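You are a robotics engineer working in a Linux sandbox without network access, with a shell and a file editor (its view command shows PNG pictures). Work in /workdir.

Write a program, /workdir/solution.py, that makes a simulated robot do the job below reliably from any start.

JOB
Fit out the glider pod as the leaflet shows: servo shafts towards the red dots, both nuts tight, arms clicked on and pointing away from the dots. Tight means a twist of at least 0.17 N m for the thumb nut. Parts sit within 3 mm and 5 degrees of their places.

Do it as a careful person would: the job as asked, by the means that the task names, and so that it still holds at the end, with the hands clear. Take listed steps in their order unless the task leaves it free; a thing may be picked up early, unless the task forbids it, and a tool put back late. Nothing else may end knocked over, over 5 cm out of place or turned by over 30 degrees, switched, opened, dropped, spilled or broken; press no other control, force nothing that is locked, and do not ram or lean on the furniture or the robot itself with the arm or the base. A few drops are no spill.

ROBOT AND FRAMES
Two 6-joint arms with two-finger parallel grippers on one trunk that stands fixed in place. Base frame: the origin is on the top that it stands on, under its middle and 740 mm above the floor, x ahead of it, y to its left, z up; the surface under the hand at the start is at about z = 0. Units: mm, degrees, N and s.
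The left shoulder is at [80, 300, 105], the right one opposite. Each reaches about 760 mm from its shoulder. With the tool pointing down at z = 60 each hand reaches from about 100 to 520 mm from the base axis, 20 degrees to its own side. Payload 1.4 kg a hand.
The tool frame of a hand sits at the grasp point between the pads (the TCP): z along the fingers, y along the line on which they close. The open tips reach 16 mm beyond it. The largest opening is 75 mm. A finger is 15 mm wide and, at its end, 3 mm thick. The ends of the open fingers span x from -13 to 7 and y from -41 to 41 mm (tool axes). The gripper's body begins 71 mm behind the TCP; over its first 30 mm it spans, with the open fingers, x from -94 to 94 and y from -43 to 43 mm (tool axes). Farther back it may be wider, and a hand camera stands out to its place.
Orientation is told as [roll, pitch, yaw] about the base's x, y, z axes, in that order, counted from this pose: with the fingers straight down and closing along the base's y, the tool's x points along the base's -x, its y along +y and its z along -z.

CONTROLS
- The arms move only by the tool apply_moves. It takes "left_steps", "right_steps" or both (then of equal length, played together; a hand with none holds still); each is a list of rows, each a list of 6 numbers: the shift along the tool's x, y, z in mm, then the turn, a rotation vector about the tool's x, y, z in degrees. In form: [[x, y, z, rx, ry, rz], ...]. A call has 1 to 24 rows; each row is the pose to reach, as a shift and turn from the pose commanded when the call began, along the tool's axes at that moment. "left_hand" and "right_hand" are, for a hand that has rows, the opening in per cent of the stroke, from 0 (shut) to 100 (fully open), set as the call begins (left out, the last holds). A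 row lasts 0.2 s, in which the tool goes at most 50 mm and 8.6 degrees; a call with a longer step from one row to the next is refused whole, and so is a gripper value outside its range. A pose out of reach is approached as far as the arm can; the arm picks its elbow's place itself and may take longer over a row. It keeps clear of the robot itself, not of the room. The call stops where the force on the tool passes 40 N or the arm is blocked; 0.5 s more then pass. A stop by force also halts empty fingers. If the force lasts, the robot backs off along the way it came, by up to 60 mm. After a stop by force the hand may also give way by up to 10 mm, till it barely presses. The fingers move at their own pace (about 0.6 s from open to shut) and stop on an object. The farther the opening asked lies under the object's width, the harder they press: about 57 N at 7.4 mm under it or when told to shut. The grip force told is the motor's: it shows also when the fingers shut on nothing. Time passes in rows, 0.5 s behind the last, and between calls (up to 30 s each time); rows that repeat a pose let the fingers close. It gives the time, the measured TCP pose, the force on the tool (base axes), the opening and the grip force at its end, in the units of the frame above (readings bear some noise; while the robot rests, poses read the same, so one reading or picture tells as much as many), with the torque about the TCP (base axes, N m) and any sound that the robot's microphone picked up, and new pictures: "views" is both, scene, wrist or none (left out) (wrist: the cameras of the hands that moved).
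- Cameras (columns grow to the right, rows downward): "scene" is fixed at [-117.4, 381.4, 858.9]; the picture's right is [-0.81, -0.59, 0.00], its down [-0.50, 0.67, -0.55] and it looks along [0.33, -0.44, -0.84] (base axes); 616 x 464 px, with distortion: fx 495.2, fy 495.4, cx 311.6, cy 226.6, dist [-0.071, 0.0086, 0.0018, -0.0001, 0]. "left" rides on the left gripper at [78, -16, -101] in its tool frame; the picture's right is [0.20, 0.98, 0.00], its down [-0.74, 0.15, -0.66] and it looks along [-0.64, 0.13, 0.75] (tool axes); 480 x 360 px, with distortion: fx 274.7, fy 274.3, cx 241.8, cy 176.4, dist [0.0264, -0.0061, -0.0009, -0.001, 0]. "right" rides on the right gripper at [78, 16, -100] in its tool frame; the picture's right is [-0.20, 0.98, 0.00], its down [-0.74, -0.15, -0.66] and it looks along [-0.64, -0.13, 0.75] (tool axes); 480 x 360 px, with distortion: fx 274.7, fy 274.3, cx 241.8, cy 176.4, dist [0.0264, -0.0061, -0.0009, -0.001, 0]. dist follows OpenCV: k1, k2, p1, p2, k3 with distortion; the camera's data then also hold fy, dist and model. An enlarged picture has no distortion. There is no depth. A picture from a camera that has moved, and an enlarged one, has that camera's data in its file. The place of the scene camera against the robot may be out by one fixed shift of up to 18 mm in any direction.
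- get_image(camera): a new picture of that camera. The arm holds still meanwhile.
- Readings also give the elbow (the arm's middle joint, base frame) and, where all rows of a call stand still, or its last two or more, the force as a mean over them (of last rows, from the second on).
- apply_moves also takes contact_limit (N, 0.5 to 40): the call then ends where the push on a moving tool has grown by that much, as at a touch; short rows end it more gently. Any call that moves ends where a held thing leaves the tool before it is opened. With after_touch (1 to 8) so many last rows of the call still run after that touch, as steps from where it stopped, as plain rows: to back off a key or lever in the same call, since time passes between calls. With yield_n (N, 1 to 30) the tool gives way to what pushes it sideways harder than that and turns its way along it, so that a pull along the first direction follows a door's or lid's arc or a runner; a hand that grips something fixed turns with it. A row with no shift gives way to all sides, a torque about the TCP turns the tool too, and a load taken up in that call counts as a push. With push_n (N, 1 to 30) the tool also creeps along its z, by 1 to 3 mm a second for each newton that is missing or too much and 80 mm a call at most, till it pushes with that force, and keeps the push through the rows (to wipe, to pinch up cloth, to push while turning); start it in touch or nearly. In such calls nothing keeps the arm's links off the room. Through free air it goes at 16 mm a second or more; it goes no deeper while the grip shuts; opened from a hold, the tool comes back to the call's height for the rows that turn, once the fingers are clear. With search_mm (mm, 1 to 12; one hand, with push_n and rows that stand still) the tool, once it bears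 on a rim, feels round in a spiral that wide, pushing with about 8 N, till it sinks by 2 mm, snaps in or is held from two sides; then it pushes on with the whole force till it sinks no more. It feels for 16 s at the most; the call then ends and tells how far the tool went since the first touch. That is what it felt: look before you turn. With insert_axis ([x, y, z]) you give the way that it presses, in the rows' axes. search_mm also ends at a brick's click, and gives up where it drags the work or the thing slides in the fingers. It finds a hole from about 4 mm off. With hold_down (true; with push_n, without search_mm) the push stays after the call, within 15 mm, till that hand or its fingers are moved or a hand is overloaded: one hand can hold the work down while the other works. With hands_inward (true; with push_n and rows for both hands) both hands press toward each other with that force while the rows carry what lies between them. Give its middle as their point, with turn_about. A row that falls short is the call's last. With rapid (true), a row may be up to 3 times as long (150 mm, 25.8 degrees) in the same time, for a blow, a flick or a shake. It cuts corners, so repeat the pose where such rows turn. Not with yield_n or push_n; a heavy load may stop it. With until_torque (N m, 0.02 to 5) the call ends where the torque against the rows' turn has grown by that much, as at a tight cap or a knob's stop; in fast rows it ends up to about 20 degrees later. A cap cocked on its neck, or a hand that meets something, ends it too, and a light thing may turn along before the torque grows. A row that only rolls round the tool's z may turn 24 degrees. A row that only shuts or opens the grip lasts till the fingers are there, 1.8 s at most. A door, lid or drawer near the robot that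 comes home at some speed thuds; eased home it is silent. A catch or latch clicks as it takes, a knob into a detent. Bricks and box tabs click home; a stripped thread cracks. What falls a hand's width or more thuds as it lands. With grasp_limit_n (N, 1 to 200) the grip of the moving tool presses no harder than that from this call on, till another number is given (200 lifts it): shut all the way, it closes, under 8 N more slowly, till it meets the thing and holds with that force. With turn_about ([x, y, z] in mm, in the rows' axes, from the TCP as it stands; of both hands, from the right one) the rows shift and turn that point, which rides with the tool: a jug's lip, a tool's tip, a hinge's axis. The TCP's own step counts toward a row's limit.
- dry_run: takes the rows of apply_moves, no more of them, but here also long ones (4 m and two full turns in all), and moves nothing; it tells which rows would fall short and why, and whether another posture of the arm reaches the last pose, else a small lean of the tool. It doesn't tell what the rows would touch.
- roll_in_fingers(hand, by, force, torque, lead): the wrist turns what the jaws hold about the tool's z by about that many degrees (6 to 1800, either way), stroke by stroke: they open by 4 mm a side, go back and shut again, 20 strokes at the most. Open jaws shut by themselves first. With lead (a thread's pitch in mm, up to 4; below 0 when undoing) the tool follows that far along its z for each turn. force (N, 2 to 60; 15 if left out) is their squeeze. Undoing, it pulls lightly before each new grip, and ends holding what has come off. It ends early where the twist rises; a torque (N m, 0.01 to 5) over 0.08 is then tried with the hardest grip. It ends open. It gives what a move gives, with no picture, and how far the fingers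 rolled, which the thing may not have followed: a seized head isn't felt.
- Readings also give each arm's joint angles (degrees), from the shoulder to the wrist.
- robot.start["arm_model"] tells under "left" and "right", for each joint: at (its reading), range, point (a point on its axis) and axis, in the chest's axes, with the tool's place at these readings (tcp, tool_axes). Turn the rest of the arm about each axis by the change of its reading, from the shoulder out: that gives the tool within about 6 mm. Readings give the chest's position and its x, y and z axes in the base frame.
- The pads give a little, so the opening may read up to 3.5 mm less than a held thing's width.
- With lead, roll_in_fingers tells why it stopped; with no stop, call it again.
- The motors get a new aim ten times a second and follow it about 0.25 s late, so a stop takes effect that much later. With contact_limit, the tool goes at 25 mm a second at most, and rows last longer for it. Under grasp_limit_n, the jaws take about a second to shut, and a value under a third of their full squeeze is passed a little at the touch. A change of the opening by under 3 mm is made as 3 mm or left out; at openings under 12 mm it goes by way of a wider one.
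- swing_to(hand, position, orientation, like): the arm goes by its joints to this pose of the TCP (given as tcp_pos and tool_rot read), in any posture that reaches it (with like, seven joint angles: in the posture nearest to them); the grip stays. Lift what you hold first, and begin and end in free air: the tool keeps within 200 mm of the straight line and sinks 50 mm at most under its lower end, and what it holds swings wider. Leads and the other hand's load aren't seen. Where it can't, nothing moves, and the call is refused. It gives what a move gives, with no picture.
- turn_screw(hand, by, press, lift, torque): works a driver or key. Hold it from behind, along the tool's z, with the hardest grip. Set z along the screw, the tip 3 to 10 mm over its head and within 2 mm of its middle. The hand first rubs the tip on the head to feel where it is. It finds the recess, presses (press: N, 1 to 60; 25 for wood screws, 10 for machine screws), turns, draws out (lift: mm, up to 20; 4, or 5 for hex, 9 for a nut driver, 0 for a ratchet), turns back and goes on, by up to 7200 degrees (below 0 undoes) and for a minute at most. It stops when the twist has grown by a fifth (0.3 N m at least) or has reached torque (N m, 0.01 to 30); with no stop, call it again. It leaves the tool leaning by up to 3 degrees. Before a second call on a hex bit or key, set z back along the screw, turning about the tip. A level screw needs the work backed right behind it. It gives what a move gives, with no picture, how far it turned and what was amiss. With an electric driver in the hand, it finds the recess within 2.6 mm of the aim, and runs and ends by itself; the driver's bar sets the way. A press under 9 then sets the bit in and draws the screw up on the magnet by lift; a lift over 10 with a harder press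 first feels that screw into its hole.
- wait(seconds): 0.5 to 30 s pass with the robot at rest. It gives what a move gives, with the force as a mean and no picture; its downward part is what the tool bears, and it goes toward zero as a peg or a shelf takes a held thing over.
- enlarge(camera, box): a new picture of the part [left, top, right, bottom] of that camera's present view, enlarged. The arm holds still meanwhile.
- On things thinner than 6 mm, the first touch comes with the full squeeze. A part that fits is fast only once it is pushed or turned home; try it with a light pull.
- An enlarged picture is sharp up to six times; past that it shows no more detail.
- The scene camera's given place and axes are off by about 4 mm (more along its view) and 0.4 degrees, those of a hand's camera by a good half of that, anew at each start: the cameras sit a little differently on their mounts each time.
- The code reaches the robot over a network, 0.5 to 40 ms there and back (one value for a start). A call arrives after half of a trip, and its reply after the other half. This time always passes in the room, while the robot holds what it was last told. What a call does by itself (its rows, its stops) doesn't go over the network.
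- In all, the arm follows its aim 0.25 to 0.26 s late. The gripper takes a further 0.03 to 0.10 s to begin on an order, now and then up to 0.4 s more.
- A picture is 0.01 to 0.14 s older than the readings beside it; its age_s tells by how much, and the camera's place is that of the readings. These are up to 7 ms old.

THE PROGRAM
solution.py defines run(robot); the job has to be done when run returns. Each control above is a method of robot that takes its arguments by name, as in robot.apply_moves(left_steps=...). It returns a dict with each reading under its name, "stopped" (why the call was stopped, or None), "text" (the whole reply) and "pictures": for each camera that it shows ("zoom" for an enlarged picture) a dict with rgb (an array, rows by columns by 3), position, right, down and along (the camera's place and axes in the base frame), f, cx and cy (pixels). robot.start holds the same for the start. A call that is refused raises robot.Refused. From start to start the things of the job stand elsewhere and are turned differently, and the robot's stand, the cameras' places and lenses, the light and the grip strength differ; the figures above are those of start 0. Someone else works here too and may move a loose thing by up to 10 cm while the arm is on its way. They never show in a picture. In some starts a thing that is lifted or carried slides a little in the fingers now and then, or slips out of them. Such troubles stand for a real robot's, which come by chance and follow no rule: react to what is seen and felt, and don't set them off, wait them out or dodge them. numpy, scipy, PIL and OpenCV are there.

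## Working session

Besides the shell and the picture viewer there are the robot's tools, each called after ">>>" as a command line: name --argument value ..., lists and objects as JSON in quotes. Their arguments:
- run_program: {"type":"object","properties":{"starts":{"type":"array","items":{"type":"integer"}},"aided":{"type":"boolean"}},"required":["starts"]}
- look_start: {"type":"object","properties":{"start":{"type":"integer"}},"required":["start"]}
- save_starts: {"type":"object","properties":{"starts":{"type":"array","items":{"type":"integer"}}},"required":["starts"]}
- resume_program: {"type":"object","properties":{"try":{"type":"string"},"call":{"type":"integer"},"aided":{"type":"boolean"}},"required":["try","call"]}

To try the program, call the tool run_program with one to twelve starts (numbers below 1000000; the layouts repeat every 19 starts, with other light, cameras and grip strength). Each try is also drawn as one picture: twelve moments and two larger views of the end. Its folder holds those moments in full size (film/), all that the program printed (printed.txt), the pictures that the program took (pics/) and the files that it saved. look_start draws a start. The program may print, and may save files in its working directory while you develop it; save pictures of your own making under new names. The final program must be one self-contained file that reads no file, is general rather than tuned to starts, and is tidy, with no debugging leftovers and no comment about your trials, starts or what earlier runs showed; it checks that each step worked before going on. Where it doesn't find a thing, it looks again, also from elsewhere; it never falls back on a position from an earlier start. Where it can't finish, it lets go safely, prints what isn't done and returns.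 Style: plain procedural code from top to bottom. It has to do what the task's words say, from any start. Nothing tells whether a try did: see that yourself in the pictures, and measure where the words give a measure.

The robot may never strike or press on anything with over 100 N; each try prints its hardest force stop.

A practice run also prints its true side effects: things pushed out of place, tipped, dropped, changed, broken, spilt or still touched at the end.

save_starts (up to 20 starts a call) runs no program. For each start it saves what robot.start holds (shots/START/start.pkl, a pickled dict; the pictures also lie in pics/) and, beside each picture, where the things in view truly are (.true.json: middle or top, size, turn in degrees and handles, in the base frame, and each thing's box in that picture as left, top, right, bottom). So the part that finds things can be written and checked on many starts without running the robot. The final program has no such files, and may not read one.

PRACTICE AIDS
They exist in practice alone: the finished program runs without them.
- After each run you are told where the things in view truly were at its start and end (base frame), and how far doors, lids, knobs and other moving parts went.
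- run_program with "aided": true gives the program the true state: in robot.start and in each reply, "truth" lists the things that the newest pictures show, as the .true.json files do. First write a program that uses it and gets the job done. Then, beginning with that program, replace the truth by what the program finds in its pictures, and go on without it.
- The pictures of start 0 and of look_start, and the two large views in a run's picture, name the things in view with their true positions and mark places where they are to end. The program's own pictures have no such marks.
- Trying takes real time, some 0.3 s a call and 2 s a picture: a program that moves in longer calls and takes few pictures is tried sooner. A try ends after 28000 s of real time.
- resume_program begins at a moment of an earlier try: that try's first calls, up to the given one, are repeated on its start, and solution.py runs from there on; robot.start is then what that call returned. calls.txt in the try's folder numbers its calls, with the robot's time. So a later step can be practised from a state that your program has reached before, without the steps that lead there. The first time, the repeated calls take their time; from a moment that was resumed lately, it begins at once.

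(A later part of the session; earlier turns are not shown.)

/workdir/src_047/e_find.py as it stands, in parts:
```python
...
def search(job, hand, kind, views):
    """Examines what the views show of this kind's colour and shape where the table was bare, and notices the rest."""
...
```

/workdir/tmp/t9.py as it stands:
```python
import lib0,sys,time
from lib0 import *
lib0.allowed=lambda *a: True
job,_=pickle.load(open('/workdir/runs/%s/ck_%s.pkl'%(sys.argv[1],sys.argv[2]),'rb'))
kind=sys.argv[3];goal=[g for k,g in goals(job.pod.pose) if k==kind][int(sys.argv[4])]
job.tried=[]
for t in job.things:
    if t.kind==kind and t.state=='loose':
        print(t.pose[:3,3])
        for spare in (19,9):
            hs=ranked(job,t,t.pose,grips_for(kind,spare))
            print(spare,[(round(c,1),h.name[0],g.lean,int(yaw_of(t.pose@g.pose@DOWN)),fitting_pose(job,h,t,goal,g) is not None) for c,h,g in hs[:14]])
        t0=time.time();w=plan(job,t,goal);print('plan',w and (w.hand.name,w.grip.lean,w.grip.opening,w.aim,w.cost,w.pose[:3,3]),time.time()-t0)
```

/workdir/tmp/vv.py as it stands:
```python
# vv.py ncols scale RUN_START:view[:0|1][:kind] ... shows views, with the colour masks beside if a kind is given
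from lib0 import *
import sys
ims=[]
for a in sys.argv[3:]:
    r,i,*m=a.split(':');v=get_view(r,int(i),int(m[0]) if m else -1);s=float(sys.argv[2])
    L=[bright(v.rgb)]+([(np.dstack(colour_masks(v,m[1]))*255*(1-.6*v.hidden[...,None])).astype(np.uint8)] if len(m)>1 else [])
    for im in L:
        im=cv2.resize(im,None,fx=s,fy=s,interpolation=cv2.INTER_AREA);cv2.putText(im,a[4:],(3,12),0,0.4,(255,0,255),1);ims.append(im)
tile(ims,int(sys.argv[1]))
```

```bash
cd /workdir && awk '/WAY #651/,/WAY #1011/' runs/047_start220/log.txt | cut -c1-210 | grep -v -e twist -e find_held -e relocate | head -110
```

```text
WAY #651 arm left 11.60 34 True o30 [ 298.19 -134.34   17.36] 2.27 
  #655 near True [ 69.8  44.2  61.2  62.  122.4  68.6] [ 2.08 -0.47  1.45  0.11  0.05  0.06] F [  2.9 -12.2   0.9] M [0.   0.12 0.01] w 30.80 0.10 t 982.10
    v97 find_again sh 0.59 59 [ 7.95  1.19 -3.73  0.   -0.    0.63]
    v97 find_again sh 0.90 90 [ 5.44  0.15 -0.24 -0.    0.01 -0.06]
    v97 find_again sh 0.90 90 [ 0.99  0.18 -0.44 -0.    0.01 -0.17]
  #659 near True [ 69.1  44.2  60.2  62.4 122.4  68. ] [-1.61 -0.28 -2.13  0.23 -0.17 -0.23] F [-2.2  7.5 -1. ] M [-0.06 -0.01  0.04] w 30.80 0.10 t 984.10
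    v98 find_again sh 0.90 90 [-0.23 -0.19 -0.19 -0.    0.    0.02]
    v98 find_again sh 0.90 90 [-0.27 -0.19 -0.17 -0.    0.    0.03]
    v98 find_again sh 0.90 90 [ 0.58  0.12 -0.24 -0.    0.   -0.17]
  #664   off [ 69.1  45.2  62.7  59.6 122.6  68.1] [ 1.02  0.89  2.77 -0.4  -0.03  0.02] F [-0.3 -1.1  1.2] M [-0.02  0.01  0.01] w 30.80 0.10 t 987.30
    shut dz -2.87 [0.78 0.27 2.96] 11.20
  #667   off [ 69.1  45.2  62.9  59.5 122.1  68. ] [ 1.79  0.66  3.22 -0.23  0.36  0.1 ] F [ 0.3 -5.1  0.3] M [-0.04 -0.02  0.06] w 30.30 0.10 t 990.00
    shut dz -3.67 [ 1.03 -0.25  1.33] 11.20
  #672 pick True  F [-0.1 -0.1 -0.8] M [-0.05  0.02  0.02] w 11.20 53.10 t 993.10
  low 78 78 78 73 68 56 39 30 30 30 30 30 38 38 38 38 38 30 53 70 70 87 87 87 88 88 88 89
  #691 lined True [ 0.43 -0.31  0.31 -0.28 -0.15 -0.05] F [-0.2 -1.   0.4] M [0.02 0.02 0.01] w 11.20 52.60 t 1009.60
  #693 push 8  [ 7.37 -2.43 -0.61 -1.05 -2.14  0.53] F [-1.  -1.5  7.8] M [0.08 0.05 0.01] w 11.20 53.00 t 1013.30
  #696 enter True [ 7.06 -2.63 -0.11 -1.13 -2.14  0.57] F [-0.8  1.5  1.4] M [ 0.   -0.09  0.02] w 11.20 53.00 t 1016.10
  #697 push 14  [ 7.43 -3.27 -1.02 -1.07 -3.15  0.23] F [-3.7 -0.7 13.8] M [0.17 0.08 0.03] w 11.20 53.10 t 1018.20
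  #698 push 20  [ 7.52 -3.54 -1.88 -1.87 -4.05  0.12] F [-7.7  2.5 18.5] M [0.18 0.1  0.06] w 11.20 52.10 t 1020.30
  #699 apply_moves   the left tool went since the first touch: [0.1, -0.1, -0.3]
  #699 push 8 {'search_mm': 3} [ 8.44 -4.04 -0.5  -5.36 -9.58  1.26] F [-2.2  0.9 11.6] M [ 0.15 -0.06  0.09] w 11.20 53.20 t 1037.00
  #700 push 23  [  8.38  -4.01  -3.88  -5.74 -10.92   1.66] F [-5.4  2.6 23.6] M [0.12 0.06 0.06] w 11.20 53.30 t 1039.20
  #710 click False [-6.58  2.79  3.95 -2.39 -3.21  1.14] F [ 2.1 -0.7 -0.7] M [-0.04 -0.13  0.03] w 11.20 52.70 t 1049.40
  low 88 88 82 82 82 76 27 13 13 13 14
    v105 find_again sh 0.48 48 [-1.33 -1.72  2.32 -0.   -0.    1.96]
    v105 find_again sh 0.48 48 [-1.42 -1.72  2.37 -0.   -0.    1.93]
  #725 put False at [173. 103.   0.]  F [-0.4  0.  -0.1] M [ 0.   -0.01 -0.02] w 23.10 0.00 t 1062.00
    lie search 3 arm (0, -16, 0) sh 1.00 at [172. 102.   2.]
    lie examine 3 arm (0, -16, 0) sh 1.00 at [171. 102.   2.]
  around [('battery', 391, 196, 1), ('arm', 350, -133, 17), ('arm?', 396, 192, 19), ('arm~', 171, 102, 2)]
CK 757
WAY #773 arm left 11.60 0 True o30 [171.05 101.69   1.57] -16.00 TURN
  #775 near True [ 63.1  -9.8 133.2  45.4 102.5  46.3] [-1.45 -0.99 -0.67  0.1  -0.39 -0.22] F [0.6 0.2 2.8] M [0.05 0.02 0.01] w 30.40 0.00 t 1112.10
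    tumbled v112 True [0.85 0.5  1.24]
    shut dz -1.47 [0.58 0.26 1.26] 11.20
  #785 pick True  F [ 0.1  0.7 -0.6] M [-0.02 -0.03 -0.01] w 11.20 53.00 t 1118.10
  low 14 14 25 50 69 76 82 82 88 88 88 89
  #811 lined True [-0.59  0.03 -0.74  0.18 -0.21 -2.61] F [-0.7 -0.3 -0.5] M [-0.02  0.03  0.  ] w 11.20 52.90 t 1132.30
  #813 push 8  [-0.25 -0.7   2.8  -0.78 -0.76 -2.74] F [ 2.3 -1.9  9.5] M [ 0.09 -0.06 -0.01] w 11.20 53.30 t 1135.90
  #841 lined True [ 0.16  0.32 -0.32  0.1  -0.13 -1.32] F [ 1.6 -1.1  0.5] M [0.01 0.03 0.04] w 11.20 53.00 t 1151.20
  #843 push 8  [-0.55 -0.63  3.43 -0.65 -0.96 -1.45] F [ 1.3 -1.4  7.6] M [ 0.08 -0.03  0.01] w 11.20 53.00 t 1154.80
  #844 apply_moves   the left tool went since the first touch: [0.3, 0.0, -0.1]
  #844 push 8 {'search_mm': 4} [-0.41 -1.38  2.81 -1.55 -1.01 -2.28] F [-2.4  4.2  9.5] M [-0.05 -0.07 -0.02] w 11.20 52.80 t 1171.50
  #860 lined True [ 0.46 -0.08  5.49 -0.08 -0.02  0.34] F [-1.3 -0.3 -0.5] M [-0.01 -0.01  0.02] w 11.20 53.50 t 1181.30
  #862 push 8  [-0.43 -1.1   2.98 -0.97 -0.16  0.42] F [ 3.6 -2.6  8.9] M [ 0.09 -0.03  0.03] w 11.20 52.90 t 1185.60
  #863 apply_moves   the left tool went since the first touch: [0.2, 0.0, -0.1]
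  #863 push 8 {'search_mm': 4} [-0.48 -2.15  2.69 -1.47  0.1  -0.29] F [ 3.8 -1.2 12.3] M [ 0.09  0.02 -0.05] w 11.20 52.70 t 1202.30
  #891 lined True [ 0.45  0.38  0.12 -0.06  0.03  0.15] F [ 1.  -0.6 -0.3] M [ 0.02 -0.02 -0.01] w 11.20 52.90 t 1217.90
  #893 push 8  [-0.06 -0.13  2.73 -1.04 -0.4   0.02] F [ 2.4 -0.6 10.4] M [ 0.1  -0.05  0.02] w 11.20 52.70 t 1221.50
  #894 apply_moves   the left tool went since the first touch: [0.3, -0.2, -0.1]
  #894 push 8 {'search_mm': 4} [ 0.37 -0.63  2.49 -1.73 -0.43 -0.4 ] F [ 1.6 -1.6 10.5] M [ 0.03 -0.03 -0.01] w 11.20 52.80 t 1238.20
  #918 lined True [-0.03  0.54 -0.4  -0.12  0.24  0.09] F [-0.3 -0.4 -0.6] M [-0.07 -0.01  0.03] w 11.20 52.90 t 1251.70
  #920 push 8  [-0.25 -0.48  2.79 -0.8  -0.08 -0.03] F [ 3.1 -3.6  7.4] M [0.11 0.03 0.05] w 11.20 53.10 t 1255.30
  #921 apply_moves STOP stopped in row 8 (left hand): it sank and bears again, or is held from two sides; the commanded pose is now the measured one the left tool went since the first touch: [0.6, 0.0, -1.0] | 
  #921 push 8 {'search_mm': 4} [-1.3  -1.75  2.46 -1.84  1.34 -0.14] F [-0.1 -1.1 -0.5] M [ 0.06 -0.03 -0.01] w 11.20 53.60 t 1265.00
  #922 enter True [-1.09 -1.75  2.36 -1.83  1.34 -0.14] F [-0.4  0.3  0.4] M [ 0.   -0.02  0.01] w 11.20 53.00 t 1265.90
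  #923 click True [-1.09 -1.75  2.36 -1.83  1.34 -0.14] F [-0.1 -0.1  0.6] M [ 0.   -0.04 -0.02] w 11.20 53.20 t 1266.80
    v140 in_place sh 0.72 72 [ 0.04 -0.18  0.39  0.03  0.01  1.89]
    v140 in_place sh 0.73 73 [ 0.04 -0.18  0.4   0.03  0.01  1.89]
  in_place True [ 0.04 -0.18  0.4   0.03  0.01  1.89]
CK 928
WAY #928 arm left 11.60 24 True o30 [ 350.39 -132.92   16.99] 1.32 
  #930 near True [ 61.   58.9  33.5  76.2 112.5  60.1] [ 2.47  0.63 -0.75 -0.07 -0.23  0.07] F [-5.1 10.7 -3.1] M [-0.07  0.06 -0.01] w 30.30 0.10 t 1274.80
    v141 find_again sh 0.55 55 [ 8.46  1.24 -8.55  0.   -0.    1.36]
    v141 find_again sh 0.63 63 [ 4.05 -0.   -1.55  0.   -0.    0.85]
    v141 find_again sh 0.62 62 [-0.57 -0.02  0.47  0.   -0.    0.07]
    v141 find_again sh 0.90 90 [-0.18  0.04  0.08 -0.    0.01  0.01]
  #933 near False [ 60.8  58.9  33.4  76.3 112.5  60.1] [ 4.29  2.24  1.98 -0.04 -0.23  0.12] F [-1.1  2.1  0.4] M [0.   0.   0.02] w 30.30 0.10 t 1275.80
  #933 pick False  F [-1.1  2.1  0.4] M [0.   0.   0.02] w 30.30 0.10 t 1275.80
  around [('battery', 391, 196, 1), ('arm', 352, -134, 21), ('arm?', 396, 192, 19)]
CK 950
WAY #950 arm right 11.60 34 True o30 [ 351.87 -133.94   20.63] 1.58 
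  #953 near True [ 34.5  -4.1 128.5  27.6 107.5  29.6] [-0.89  0.05  0.48 -0.06 -0.05 -0.32] F [ 1.1 -0.3  0.9] M [-0.07  0.02  0.04] w 30.30 0.00 t 1304.80
    v145 find_again sh 0.52 52 [-2.86  0.6  -0.98  0.    0.   -2.83]
    v145 find_again sh 0.86 86 [ 0.73  0.89 -5.22  0.    0.01  0.29]
    v145 find_again sh 0.86 86 [ 2.86 -0.09 -1.35  0.    0.01  0.59]
    shut dz 0.15 [ 0.5   0.09 -0.54] 10.90
  #963 pick True  F [-0.2  0.3 -1.1] M [-0.03 -0.07 -0.06] w 10.90 53.00 t 1310.80
  low 62 62 62 61 48 31 31 30 30 30 35 41 41 41 41 32 69 69 75 87 87 87 88 88 88 89
  #990 lined True [-0.62 -0.5  -2.34 -0.27  0.15  0.21] F [-0.6  0.7 -0.6] M [ 0.03  0.03 -0.02] w 10.90 53.30 t 1329.00
  #992 enter True [ 0.34  0.61  1.29  0.15 -0.24  0.28] F [0.7 1.2 2. ] M [ 0.    0.04 -0.01] w 10.90 53.10 t 1331.20
  #993 push 14  [ 0.88  0.7  -0.22  1.85 -2.23  0.47] F [ 0.3  4.9 11.2] M [-0.06 -0.02 -0.07] w 10.90 52.60 t 1333.30
  #994 apply_moves   heard: snap
  #994 push 20  [ 0.06  1.2  -2.97  2.46 -4.    0.76] F [-3.5 -0.4 15.1] M [-0.04 -0.03 -0.08] w 10.90 53.00 t 1335.50
  #1005 click True [ 0.85  0.58 -0.84  0.63 -1.72  0.61] F [-1.8 -3.5  2.6] M [ 0.1  -0.07  0.01] w 10.90 53.00 t 1346.00
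    v153 in_place sh 0.70 70 [-0.    0.05  0.57 -0.01  0.01 -0.11]
    v153 in_place sh 0.70 70 [-0.    0.04  0.58 -0.01  0.01 -0.09]
  in_place True [-0.    0.05  0.57 -0.01  0.01 -0.11]
CK 1011
WAY #1011 battery left 29 0 True o48 [390.62 195.72   0.83] 76.42 
```

```bash
cd /workdir && awk '/WAY #973/,/END/' runs/047_start222/log.txt | cut -c1-210 | grep -v -e twist -e find_held  | head -60; echo; awk '/WAY #691/,/WAY #762/' runs/047_start228/log.txt | cut -c1-210 | grep -v -e twist -e find_held; echo;  awk '/WAY #550/,/WAY #622/' runs/047_start230/log.txt | cut -c1-210 | grep -v -e twist -e find_held
```

```text
WAY #973 battery left 29 -24 True o48 [453.61 182.21   2.09] 106.15 
    v129 find_again sh 0.99 95 [ 0.1   0.42 -2.32  0.    0.   -0.44]
    v129 find_again sh 0.98 94 [ 0.1   0.42 -2.32  0.    0.   -0.44]
    v129 find_again sh 0.98 94 [ 0.37  0.41 -1.84  0.    0.   -0.17]
  #979 near True [  1.8  22.1 102.5  48.7  67.1 109.2] [ 1.6  -0.78 -2.83  0.4   0.25  0.19] F [0.9 1.1 1.7] M [0.06 0.11 0.06] w 47.70 0.10 t 1173.00
    v130 find_again sh 0.94 90 [-0.5  -0.27  0.37  0.   -0.    0.15]
    v130 find_again sh 0.95 91 [-0.51 -0.26  0.38  0.   -0.    0.14]
    v130 find_again sh 0.94 90 [ 0.22  0.24 -0.97  0.   -0.   -0.2 ]
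    shut dz -0.06 [-0.02  0.22  1.16] 28.50
  #989 pick True  F [-0.9  0.1 -1.7] M [-0.08  0.01 -0.03] w 28.50 60.10 t 1179.80
  impassable
  impassable
  impassable
  impassable
  impassable
  impassable
  low None
    v132 relocate sh 0.76 70 [ 0.66  0.02  0.43  0.11 -0.09 -0.22]
    v133 relocate sh 0.74 67 [-0.34 -0.33  0.   -0.22 -0.09  0.14]
    v134 relocate sh 0.67 60 [ 0.06  0.18  0.1   0.03 -0.11 -0.06]
  #1010 lined True [-0.51 -0.29  1.46 -0.05  0.24  0.17] F [-0.5  0.1 -1.2] M [ 0.03  0.02 -0.01] w 28.50 59.60 t 1198.40
  #1012 push 10  [-0.87 -0.12  2.64  0.94  0.6  -0.17] F [ 1.6 -5.3 10.5] M [0.13 0.19 0.19] w 28.50 60.20 t 1203.20
  #1015 enter True [-1.02 -0.18  3.26  0.85  0.7  -0.13] F [-2.  -2.   2.9] M [ 0.13 -0.05  0.07] w 28.50 60.20 t 1206.20
    v135 relocate sh 0.77 112 [-0.35 -0.33 -0.51 -0.12  0.21 -0.01]
    v135 in_place sh 1.00 96 [-0.5  -0.4   2.25  0.    0.   -0.29]
    v135 in_place sh 1.00 96 [-0.49 -0.4   2.23  0.    0.   -0.28]
    v136 relocate sh 0.88 129 [-0.3  -0.13  0.12  0.13 -0.14  0.17]
    v136 in_place sh 0.84 81 [-2.29  0.82  9.17 -0.01 -0.01 -1.  ]
    v136 in_place sh 0.83 80 [-2.26  0.65  9.05 -0.01 -0.01 -1.6 ]
    v137 relocate sh 0.95 81 [ 0.38  1.12  0.1   0.03  0.32 -0.02]
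    v137 in_place sh 1.00 89 [-0.56 -0.58  2.35  0.02  0.   -0.1 ]
    v137 in_place sh 1.00 89 [-0.56 -0.58  2.35  0.02  0.   -0.1 ]
  in_place False [-0.56 -0.58  2.35  0.02  0.   -0.1 ]
  around [('battery', 287, 209, 43)]
CK 1043
WAY #1046 battery left 29 0 True o48 [286.74 209.23  42.55] -92.07 
    v141 find_again sh 0.96 92 [ 0.2  -0.44  0.29  0.   -0.   -0.24]
    v141 find_again sh 0.96 92 [ 0.22 -0.44  0.23  0.   -0.   -0.23]
  #1052 near True [ 31.6   0.1 111.5  69.8  89.8 -60.6] [-1.17 -0.93 -0.97 -0.17 -0.29 -0.12] F [ 2.3 -1.1  1.4] M [ 0.04 -0.03 -0.02] w 48.40 0.00 t 1242.50
    v142 find_again sh 1.00 96 [ 0.65  0.04 -0.32  0.    0.    0.03]
    v142 find_again sh 1.00 96 [ 0.65  0.04 -0.32  0.    0.    0.04]
    shut dz 0.73 [0.02 0.68 0.71] 28.20
  #1062 pick True  F [-0.4 -0.8 -1.9] M [ 0.02 -0.02  0.01] w 28.20 59.30 t 1249.30
  low 70 70 70 70 70
    v144 relocate sh 0.69 161 [-0.26  0.37 -1.29  0.38  0.38  0.08]
    v145 relocate sh 0.66 150 [-0.32 -0.46  0.45 -0.43  0.07 -0.01]
    v146 relocate sh 0.70 156 [-0.06  0.02  0.27  0.18 -0.24  0.04]
    v147 relocate sh 0.67 139 [ 0.03 -0.02  0.22 -0.3  -0.07 -0.  ]
    v148 relocate sh 0.70 152 [ 0.38  0.04 -0.02 -0.08  0.01 -0.14]
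    v149 relocate sh 0.69 151 [ 0.31  0.26  0.05  0.07 -0.02 -0.08]
  #1088 lined True [ 0.09 -0.63 -0.8  -0.13  0.11 -0.33] F [-0.2  0.5 -1.1] M [0.01 0.   0.01] w 28.20 59.20 t 1262.20
  #1090 push 10  [ 0.35  0.92  1.98  0.94 -0.23  0.06] F [ 0.4 -3.  10. ] M [ 0.09  0.13 -0.04] w 28.20 59.70 t 1266.80
  #1093 enter True [ 0.43  0.28  2.16  0.93 -0.14 -0.04] F [-2.   1.1  0.9] M [0.02 0.01 0.03] w 28.20 59.10 t 1269.80
    v150 relocate sh 0.66 197 [-0.16 -0.17 -0.21  0.39  0.01  0.02]
    v150 in_place sh 1.00 96 [-0.16  0.28  2.09  0.01  0.02  0.09]
    v150 in_place sh 1.00 96 [-0.17  0.28  2.1   0.01  0.02  0.07]
  in_place True [-0.16  0.28  2.09  0.01  0.02  0.09]
CK 1098
    v151 relocate sh 0.60 482 [-0.31 -0.57 -0.66 -0.22  0.46  0.01]
    v151 in_place sh 0.96 159 [ 0.19  0.47 -0.6   0.07  0.43  0.05]

WAY #691 nut right 24 0 False o43 [ 404.2  -295.43   -2.  ] 161.31 
    v107 find_again sh 0.78 69 [-0.37 -0.58  1.41 -0.   -0.   -0.  ]
    v107 find_again sh 0.77 68 [-0.37 -0.57  1.38 -0.   -0.   -0.  ]
    v107 find_again sh 0.76 67 [-0.65 -0.76  2.32 -0.   -0.   -0.  ]
  #697 near True [ -7.5  13.4 109.5  55.8  88.9 110.6] [-0.78  1.02 -2.41 -0.04 -0.19  0.47] F [-1.2 -0.6  1.6] M [0.02 0.04 0.04] w 42.80 0.00 t 869.80
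    v108 find_again sh 0.82 72 [ 0.32 -0.82 -0.87 -0.    0.    0.  ]
    v108 find_again sh 0.81 71 [ 0.34 -0.74 -0.99 -0.    0.    0.  ]
    v108 find_again sh 0.81 71 [-0.18 -0.53  1.22 -0.    0.    0.  ]
    shut dz 0.30 [-0.12 -1.14  1.4 ] 23.00
  #707 pick True  F [ 1.  -0.4 -1.8] M [ 0.01 -0.02 -0.04] w 23.00 57.00 t 875.90
  low 14 14 14 14 29 56 58 72 82 82 82 82 68 68 82 82 82 82 68 68 68 68 55 55 54 54 54 53 53 53 52 53 37 27 28 17
    v111 find_again sh 0.84 74 [ 0.71 -1.02 -0.42 -0.    0.    0.  ]
    v111 find_again sh 0.84 74 [ 0.71 -1.04 -0.39 -0.    0.    0.  ]
    v111 find_again sh 0.84 74 [-0.47 -0.69  1.66 -0.    0.   -0.  ]
  #720 put True at [300.  75.   0.]  F [ 0.2 -2.4 -0.4] M [ 0.04 -0.01  0.  ] w 35.90 0.00 t 891.50
WAY #720 nut left 24 0 True o43 [299.98  74.03  -0.47] -22.43 
    v112 find_again sh 0.81 71 [ 0.33  2.6  -3.33 -0.    0.    0.  ]
    v112 find_again sh 0.80 70 [ 0.33  2.6  -3.3  -0.    0.    0.  ]
    v112 find_again sh 0.78 69 [-0.11 -0.64  1.65  0.   -0.   -0.  ]
  #726 near True [ 34.5  17.  105.6  57.1  87.5  91.2] [ 0.19 -2.57 -1.26  0.51  0.12 -0.05] F [ 0.8 -1.5  1.7] M [0.03 0.01 0.02] w 43.00 0.10 t 903.90
    v113 find_again sh 0.00 0 [-0.  0.  0.  0.  0.  0.]
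    v113 find_again sh 0.00 0 [-0.  0.  0.  0.  0.  0.]
  #729 pick False  F [-0.2 -0.6  1. ] M [0.   0.01 0.  ] w 43.00 0.00 t 904.90
    lie search 2 nut up sh 0.91 at [359.  50.   0.]
    lie examine 3 nut up sh 0.98 at [359.  50.   0.]
    v117 examine sh 0.58 77 [-0.11 -0.11 -0.78 -0.    0.   -0.  ]
    v117 examine sh 0.59 78 [ 0.11  0.11 -0.78  0.   -0.    0.  ]
  around [('battery', 233, 288, 2), ('battery?', 238, 454, -2), ('arm', 192, -242, 17), ('arm', 296, -239, 16), ('arm', 244, -240, 17), ('nut', 359, 50, -1)]
CK 762
WAY #762 nut left 24 0 True o43 [358.96  50.16  -0.78] -120.00 

WAY #550 nut right 24 0 False o43 [ 457.26 -183.46   -2.  ] 18.26 
    v83 find_again sh 0.72 63 [-3.13  0.2   5.97  0.    0.   -0.01]
    v83 find_again sh 0.72 63 [-3.13  0.22  5.93  0.    0.   -0.01]
    v83 find_again sh 0.72 63 [-0.19 -0.8   0.12  0.    0.   -0.  ]
    v83 find_again sh 0.72 63 [-0.25 -0.71 -0.04  0.    0.   -0.  ]
  #556 near True [  22.6   34.5   79.    65.3   89.7 -100.8] [ 0.96 -2.09 -2.14  0.23 -0.04  0.34] F [1.2 0.8 2.1] M [-0.05  0.05 -0.05] w 42.80 0.10 t 664.50
    v84 find_again sh 0.88 77 [ 0.38  0.52  0.67  0.    0.   -0.  ]
    v84 find_again sh 0.86 76 [ 0.38  0.52  0.66  0.    0.   -0.  ]
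    v84 find_again sh 0.88 77 [-0.08 -0.74  1.44  0.    0.   -0.  ]
    shut dz -0.62 [ 0.72 -0.47  1.43] 23.40
  #566 pick True  F [ 0.4 -0.2 -1. ] M [ 0.01 -0.02 -0.01] w 23.40 51.00 t 670.90
  low 39 39 39 30 30 30 30 30 30 30 30 30 30 30 30 30 30 30 17
    v87 find_again sh 0.93 82 [ 0.27  1.27 -1.23 -0.   -0.    0.  ]
    v87 find_again sh 0.92 81 [ 0.28  1.32 -1.3  -0.   -0.    0.  ]
    v87 find_again sh 0.91 80 [-0.06 -0.16  0.55 -0.   -0.   -0.  ]
  #579 put True at [390.  45.   0.]  F [-2.4 -2.9 -0.7] M [ 0.04 -0.03  0.01] w 36.00 0.00 t 687.40
WAY #579 nut left 24 0 True o43 [391.43  44.37  -1.08] -123.73 
    v88 find_again sh 0.76 67 [-0.23  1.18  2.46  0.   -0.   -0.  ]
    v88 find_again sh 0.77 68 [-0.27  1.19  2.52  0.   -0.   -0.  ]
    v88 find_again sh 0.74 65 [-1.45 -0.8   2.91  0.   -0.   -0.  ]
  #586 near True [ 42.1  42.5  65.7  74.4  90.  -62.2] [-0.78  1.62 -2.6  -0.59 -0.1   0.43] F [ 1.6 -0.9  2.4] M [0.09 0.   0.02] w 43.20 0.00 t 702.20
    v89 find_again sh 0.00 0 [ 0.  0.  0.  0.  0. -0.]
    v89 find_again sh 0.00 0 [ 0.  0.  0.  0.  0. -0.]
  #589 pick False  F [-0.2 -0.2  0.6] M [ 0.02 -0.02 -0.01] w 43.20 0.00 t 703.20
    lie search 3 nut up sh 0.94 at [433.  13.   0.]
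    lie examine 3 nut up sh 0.98 at [434.  13.   0.]
    v93 examine sh 0.60 79 [-0.94  0.12  2.33  0.    0.    0.03]
    v93 examine sh 0.58 76 [ 0.94 -0.11  2.34 -0.   -0.    0.03]
  around [('battery?', 435, 429, 1), ('battery', 535, 256, 1), ('arm', 371, -244, 16), ('arm', 319, -239, 16), ('arm', 268, -232, 15), ('nut', 433, 13, 2)]
CK 622
WAY #622 nut left 24 0 True o43 [433.06  12.92   2.33] 30.03 
```

```bash
cd /workdir && cat > tmp/t13.py <<'E'
import glob,re,numpy as np,collections
np.set_printoptions(precision=1,suppress=True,linewidth=220)
def vec(l): return np.array(re.search(r'\[([^\]]*)\]',l.split('}')[-1])[1].split(),float)
E=collections.defaultdict(list);P=collections.defaultdict(list);arms=[]
for d in sorted(glob.glob('/workdir/runs/0[34][0-9]_start*')):
    if not any(x in d for x in('032_','038_','040_','047_')): continue
    kind=None;seq=[]
    for l in open(d+'/log.txt'):
        if l.startswith('WAY'):
            if seq: arms.append((d[-12:],lean,seq))
            kind=l.split()[2];lean=l.split()[5];seq=[];first=True
        elif ' enter True' in l: E[kind].append((d[-12:],vec(l)))
        elif l.strip().startswith('in_place') and first: P[kind].append((d[-12:],vec(l)));first=False
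        if kind=='arm':
            if re.search(r'#\d+ (push|enter|click)',l): v=vec(l);seq.append('%s:%.1f/%.1f'%(l.split()[1][0]+(l.split()[2] if 'push' in l else l.split()[2][0])+'s'*('search' in l),v[2],np.hypot(*v[:2])))
            if 'heard' in l and 'snap' in l: seq.append('SNAP')
for k in E:
    lat=np.array([np.hypot(*v[:2]) for _,v in E[k]]);z=np.array([v[2] for _,v in E[k]])
    print(k,len(lat),'lat',np.sort(lat)[-8:],'z',np.percentile(z,[0,10,50,90,100]))
    z=np.array([v[2] for _,v in P[k]]);print('   in_place z',np.sort(z)[:4],np.median(z),np.sort(z)[-6:])
for a in arms:
    if len(a[2])>6 or any(s.startswith('p8') for s in a[2]): print(a[0],a[1],' '.join(a[2]))
print(len(arms))
E
python tmp/t13.py
```

```text
servo 107 lat [1.2 1.2 1.2 1.3 1.3 1.3 1.5 1.5] z [-0.4 -0.1  0.3  0.8  1.3]
   in_place z [-0.3 -0.3 -0.3 -0.2] 0.33 [0.9 0.9 1.  1.  1.1 1.2]
frame 35 lat [1.1 1.1 1.2 1.2 1.2 1.3 1.4 1.5] z [-0.3  0.1  0.9  1.8  2.7]
   in_place z [-0.3 -0.3 -0.2  0.1] 0.58 [1.1 1.1 1.1 1.2 1.2 1.4]
nut 67 lat [1.4 1.4 1.5 1.5 1.5 1.6 1.6 1.6] z [2.9 3.3 4.  4.6 5.4]
   in_place z [-0.9 -0.7 -0.6 -0.6] -0.13 [0.4 0.4 0.6 0.7 0.8 0.8]
arm 92 lat [1.5 1.6 1.6 1.6 1.8 2.1 2.3 7.5] z [-2.9 -1.6 -0.5  1.3  2.4]
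   in_place z [-1.1 -1.  -0.9 -0.8] -0.1 [0.6 0.6 0.6 0.6 0.6 0.6]
battery 31 lat [1.  1.  1.1 1.1 1.2 1.6 1.8 1.8] z [-1.2  0.6  1.8  2.6  3.5]
   in_place z [0.2 0.9 0.9 1. ] 1.66 [2.1 2.1 2.2 2.2 2.2 2.4]
038_start200 12 p8:-1.0/0.4 p14:-1.8/0.1 SNAP p20:-3.9/0.3 cT:-1.8/0.2 eT:-1.8/0.2
038_start202 12 p8:-0.8/1.3 p14:-1.5/1.0 SNAP p20:-3.5/1.2 cT:-1.8/1.4 eT:-1.8/1.4
038_start202 12 p8:-0.7/0.8 p14:-1.8/1.1 SNAP p20:-3.6/0.7 cT:-1.7/1.1 eT:-1.7/1.1
038_start203 12 p8:-1.4/0.9 p14:-2.2/1.4 SNAP p20:-4.1/1.3 cT:-2.1/0.8 eT:-2.1/0.8
040_start209 0 p8:2.8/2.1 p14:-0.8/0.3 SNAP p20:-2.3/0.4 cT:-1.1/0.3 eT:-1.1/0.3
040_start215 12 p8:3.3/1.8 p14:-0.8/0.8 SNAP p20:-2.7/0.1 cT:-1.1/0.7 eT:-1.1/0.7
040_start218 12 p8:-0.1/0.4 p14:-1.3/0.3 SNAP p20:-2.9/0.2 cT:-1.0/0.2 eT:-1.0/0.2
047_start220 34 p8:-0.6/7.8 eT:-0.1/7.5 p14:-1.0/8.1 p20:-1.9/8.3 p8s:-0.5/9.4 p23:-3.9/9.3 cF:4.0/7.1
047_start220 0 p8:2.8/0.7 p8:3.4/0.8 p8s:2.8/1.4 p8:3.0/1.2 p8s:2.7/2.2 p8:2.7/0.1 p8s:2.5/0.7 p8:2.8/0.5 SNAP p8s:2.5/2.2 eT:2.4/2.1 cT:2.4/2.1
047_start221 12 p8:1.8/0.8 eT:2.0/0.9 p14:0.6/0.9 SNAP p20:-1.5/1.2 cT:0.8/1.0
91
```

```bash
cd /workdir && awk '/WAY #636/,/WAY #867/' runs/047_start223/log.txt | cut -c1-220 | grep -v -e twist -e find_held | head -70; cd tmp; OMP_NUM_THREADS=1 python t9.py 047_start223 615 nut 1;  OMP_NUM_THREADS=1 python t9.py 047_start223 660 nut 1
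```

```text
WAY #636 nut right 24 0 False o43 [ 214.4  -174.37    6.07] 116.03 
    v94 find_again sh 0.61 54 [ 3.55 -0.63 -3.36  0.    0.    0.  ]
    v94 find_again sh 0.60 53 [ 3.56 -0.63 -3.32  0.    0.    0.  ]
  #641 near True [ 28.6 -14.3 136.   55.9  90.3  73.2] [-2.14 -0.29 -0.33 -0.4  -0.22  0.15] F [-0.4 -0.6  1.6] M [-0.02  0.06  0.03] w 42.90 0.00 t 721.80
    v95 find_again sh 0.47 41 [-1.05 -0.4  -4.22 -0.   -0.    0.  ]
    v95 find_again sh 0.45 40 [-0.71 -0.37 -3.77  0.   -0.    0.  ]
  #644 pick False  F [-0.8  0.8  0.7] M [ 0.    0.03 -0.02] w 42.90 0.10 t 722.80
  around [('battery', 407, 227, 3), ('nut?', 540, -154, 1), ('arm', 251, -237, 16), ('arm', 198, -237, 15), ('arm', 303, -236, 14), ('nut?', 552, -139, 2), ('nut', 215, -170, -2)]
CK 660
WAY #675 nut right 24 0 True o43 [ 215.42 -170.49   -2.  ] 43.08 
    v99 find_again sh 0.57 50 [-1.72  1.16  3.74 -0.    0.   -0.  ]
    v99 find_again sh 0.57 50 [-1.72  1.13  3.67 -0.    0.   -0.  ]
  #680 near True [ 29.7 -13.  135.3  55.1  90.2  67.1] [-0.36  0.74 -0.51 -0.55 -0.32 -0.01] F [3.9 1.1 1.7] M [-0.02  0.02  0.03] w 43.10 0.00 t 750.90
    v100 find_again sh 0.33 29 [-0.    2.21  1.25 -0.   -0.   -0.  ]
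    v100 find_again sh 0.33 29 [ 0.03  1.95  0.92 -0.   -0.   -0.  ]
  #683 pick False  F [ 0.7 -0.4  0.8] M [-0.05  0.02 -0.04] w 43.10 0.00 t 751.90
  around [('battery', 407, 227, 3), ('nut?', 540, -154, 1), ('arm', 251, -237, 16), ('arm', 198, -237, 15), ('arm', 303, -236, 14), ('nut?', 552, -139, 2), ('nut', 215, -170, -2)]
CK 699
WAY #714 nut right 24 0 True o43 [ 215.08 -170.3    -2.  ] 42.56 
    v104 find_again sh 0.56 49 [-1.24 -0.54 -0.35  0.    0.    0.  ]
    v104 find_again sh 0.58 51 [-1.25 -0.51 -0.27  0.    0.    0.  ]
  #719 near True [ 31.7  -9.1 133.2  53.6  90.2  50. ] [-0.67  1.89 -0.41 -0.21 -0.28  0.38] F [2.2 1.8 1.6] M [-0.02  0.08  0.  ] w 43.10 0.10 t 780.30
    v105 find_again sh 0.31 27 [-0.24  0.94  1.38  0.   -0.   -0.  ]
    v105 find_again sh 0.30 26 [-0.26  1.01  1.49  0.   -0.   -0.  ]
  #722 pick False  F [ 0.5 -0.8  0.2] M [0.06 0.01 0.02] w 43.10 0.20 t 781.30
  around [('battery', 407, 227, 3), ('nut?', 540, -154, 1), ('arm', 251, -237, 16), ('arm', 199, -237, 16), ('arm', 302, -236, 14), ('nut?', 552, -139, 2), ('nut', 215, -171, -2)]
CK 738
WAY #753 nut right 24 0 True o43 [ 215.19 -170.58   -2.  ] 42.45 
    v109 find_again sh 0.60 53 [-1.48  1.27  3.32 -0.    0.   -0.  ]
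    v109 find_again sh 0.62 55 [-1.51  1.16  3.05 -0.    0.   -0.  ]
  #758 near True [ 29.4 -13.  135.5  55.1  90.3  67.6] [-1.52 -0.03 -0.03 -0.35 -0.33  0.16] F [0.2 0.1 1.5] M [-0.01  0.02 -0.05] w 43.30 0.00 t 810.10
    v110 find_again sh 0.40 35 [ 0.2   0.7   0.22 -0.   -0.   -0.  ]
    v110 find_again sh 0.39 34 [ 0.21  0.65  0.16 -0.   -0.   -0.  ]
  #761 pick False  F [-0.2  0.1  0.5] M [0.   0.03 0.  ] w 43.30 0.20 t 811.10
  around [('battery', 407, 227, 3), ('nut?', 540, -154, 1), ('arm', 251, -237, 16), ('arm', 199, -237, 16), ('arm', 302, -236, 14), ('nut?', 552, -139, 2), ('nut', 215, -170, -2)]
CK 777
WAY #792 nut right 24 0 True o43 [ 215.1  -170.46   -2.  ] 42.37 
    v114 find_again sh 0.56 49 [-0.83 -0.99 -1.21  0.   -0.    0.  ]
    v114 find_again sh 0.55 48 [-0.85 -0.93 -1.04  0.   -0.    0.  ]
  #797 near True [ 31.7  -9.3 133.2  53.8  90.1  49.8] [-0.06  1.42 -1.4  -0.21 -0.27  0.08] F [ 1.5 -1.2  0.6] M [-0.05  0.01 -0.02] w 42.70 0.10 t 839.60
    v115 find_again sh 0.32 28 [-0.11  0.68  0.47 -0.   -0.   -0.  ]
    v115 find_again sh 0.32 28 [-0.13  0.79  0.63 -0.    0.   -0.  ]
  #800 pick False  F [ 0.2 -0.3  0.3] M [ 0.    0.03 -0.01] w 42.70 0.10 t 840.60
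  around [('battery', 407, 227, 3), ('nut?', 540, -154, 1), ('arm', 251, -237, 16), ('arm', 199, -237, 16), ('arm', 302, -236, 14), ('nut?', 552, -139, 2), ('nut', 215, -171, -2)]
CK 816
WAY #830 nut right 24 0 True o43 [ 214.91 -170.57   -2.  ] 44.46 
    v119 find_again sh 0.64 56 [-0.96  1.1   4.29 -0.    0.   -0.01]
    v119 find_again sh 0.65 57 [-0.93  1.14  4.4  -0.    0.   -0.01]
  #835 near True [ 28.9 -18.3 133.6  61.2  90.   85. ] [  0.42   2.99 -22.95  -1.64  -0.05   0.08] F [ 1.8 -2.4 21.9] M [-0.33  0.55  0.05] w 43.30 0.60 t 869.30
    v120 find_again sh 0.66 58 [-0.8  -0.62 -5.28  0.   -0.    0.01]
    v120 find_again sh 0.66 58 [-0.8  -0.63 -5.31  0.   -0.    0.01]
  #839 apply_moves STOP stopped in row 1 (right hand): the force on the tool passed its limit at 48 N (the readings are from after the stop); the commanded pose is now the measured one stopped in row 1 (right hand): the 
  #839 near False [ 27.7 -18.4 133.9  62.5  88.4  83.3] [  2.08  -3.87 -27.71  -0.23   1.69  -0.44] F [-0.5 -0.9  1.4] M [-0.01  0.08  0.09] w 43.30 0.00 t 871.30
  #839 pick False  F [-0.5 -0.9  1.4] M [-0.01  0.08  0.09] w 43.30 0.00 t 871.30
  around [('battery', 407, 227, 3), ('nut?', 540, -154, 1), ('arm', 251, -237, 16), ('arm', 199, -237, 16), ('arm', 302, -236, 14), ('nut?', 552, -139, 2), ('nut', 215, -170, -2)]
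CK 855
WAY #867 nut right 24 0 True o43 [ 215.2  -170.17   -2.  ] 44.43 
[ 214.4  -174.37    6.07]
19 [(np.float64(8.8), 'r', 0, -43, False), (np.float64(11.1), 'r', -12, -43, False), (np.float64(12.7), 'r', 0, -63, False), (np.float64(12.8), 'r', 24, 136, False), (np.float64(13.7), 'r', 0, -23, False), (np.float64(15.7), 'l', 12, -43, False), (np.float64(15.7), 'r', 12, -43, False), (np.float64(15.9), 'r', 34, 116, False), (np.float64(16.6), 'r', -12, -23, False), (np.float64(17.2), 'r', -24, -43, False), (np.float64(19.5), 'r', -12, -63, False), (np.float64(20.3), 'r', -24, -63, False), (np.float64(20.7), 'r', -24, -23, False), (np.float64(20.9), 'r', -37, -23, False)]
9 [(np.float64(11.6), 'r', 0, -43, False), (np.float64(13.9), 'r', -12, -43, False), (np.float64(17.9), 'r', -24, -43, False), (np.float64(21.8), 'r', -37, -43, False), (np.float64(22.3), 'r', -24, -23, False), (np.float64(22.6), 'r', -37, -23, False)]
plan ('right', 0, 43, 'stop', np.float64(28.753717238287074), array([  90., -120.,    0.])) 0.8833515644073486
[ 215.42 -170.49   -2.  ]
19 [(np.float64(11.5), 'r', 0, -36, True), (np.float64(11.9), 'r', -12, -36, False), (np.float64(13.6), 'r', 24, 143, False), (np.float64(15.1), 'r', 0, -16, True), (np.float64(17.1), 'l', 12, -36, False), (np.float64(17.1), 'r', 12, -36, False), (np.float64(21.0), 'r', -24, -36, False), (np.float64(21.1), 'r', -37, -36, False), (np.float64(22.6), 'r', -12, -16, False), (np.float64(23.3), 'r', -24, -16, False), (np.float64(24.9), 'r', -37, -16, False), (np.float64(25.2), 'r', -37, -56, False)]
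9 [(np.float64(13.1), 'r', 0, -36, True), (np.float64(19.6), 'r', -12, -36, False), (np.float64(20.2), 'r', -24, -36, False), (np.float64(23.1), 'r', -37, -36, False)]
plan ('right', 0, 43, 'fit', np.float64(11.477477068801363), array([187.39,  95.66,  62.3 ])) 0.6672530174255371
```

```bash
cd /workdir/tmp && OMP_NUM_THREADS=1 python vv.py 3 0.9 047_223:94:0 047_223:95:0 047_223:100:0 047_223:105:0 047_223:119:0 047_223:120:0; grep -n -A8 "WAY #867\|WAY #938\|WAY #1013" ../runs/047_start223/log.txt | cut -c1-200 | grep -v find_again
```

```text
343:WAY #867 nut right 24 0 True o43 [ 215.2  -170.17   -2.  ] 44.43 
346-  #872 near True [ 29.8 -13.  135.1  55.4  90.2  65.9] [-0.23 -0.77 -0.64 -0.36 -0.29  0.14] F [-0.2  0.1  3. ] M [-0.02  0.04  0.05] w 42.70 0.00 t 899.70
349-  #875 pick False  F [0.1 0.1 0.9] M [ 0.01  0.05 -0.01] w 42.70 0.00 t 900.70
350-  around [('battery', 407, 227, 3), ('nut?', 540, -154, 1), ('arm', 251, -237, 16), ('arm', 199, -237, 16), ('arm', 302, -236, 14), ('nut?', 552, -139, 2), ('nut', 215, -171, -2)]
351-CK 891
--
361:WAY #938 nut right 24 0 True o43 [ 215.17 -170.26   -2.  ] 46.20 
364-  #944 apply_moves STOP stopped in row 3 (right hand): the force on the tool passed its limit at 40 N (the readings are from after the stop); the commanded pose is now the measured one stopped in 
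365-  #944 near False [ 28.7 -16.5 132.4  61.9  90.1  83. ] [ -0.75   3.21 -22.11  -0.25  -0.09   0.13] F [-0.2 -1.1  1.2] M [0.02 0.03 0.  ] w 43.60 0.10 t 957.60
366-  #944 pick False  F [-0.2 -1.1  1.2] M [0.02 0.03 0.  ] w 43.60 0.10 t 957.60
367-  around [('battery', 407, 227, 3), ('nut?', 540, -154, 1), ('arm', 251, -237, 16), ('arm', 199, -237, 16), ('arm', 302, -236, 14), ('nut?', 552, -139, 2), ('nut', 215, -171, -2)]
368-CK 960
369-WAY #975 nut right 24 0 True o43 [ 215.34 -170.67   -2.  ] 42.11 
--
378:WAY #1013 nut right 24 0 True o43 [ 215.14 -170.7    -2.  ] 45.05 
381-  #1018 apply_moves STOP stopped in row 3 (right hand): the force on the tool passed its limit at 40 N (the readings are from after the stop); the commanded pose is now the measured one stopped in
382-  #1018 near False [ 28.6 -16.6 132.5  62.1  90.2  84. ] [ -0.93   3.04 -23.24  -0.05  -0.12  -0.02] F [-1.1 -0.6 -1.5] M [ 0.01 -0.02 -0.02] w 42.90 0.00 t 1015.60
383-  #1018 pick False  F [-1.1 -0.6 -1.5] M [ 0.01 -0.02 -0.02] w 42.90 0.00 t 1015.60
384-  around [('battery', 407, 227, 3), ('nut?', 540, -154, 1), ('arm', 251, -237, 16), ('arm', 199, -237, 16), ('arm', 302, -236, 14), ('nut?', 552, -139, 2), ('nut', 215, -171, -2)]
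385-CK 1034
386-WAY #1043 nut right 24 0 True o43 [ 214.51 -170.75   -2.  ] 44.52 
```

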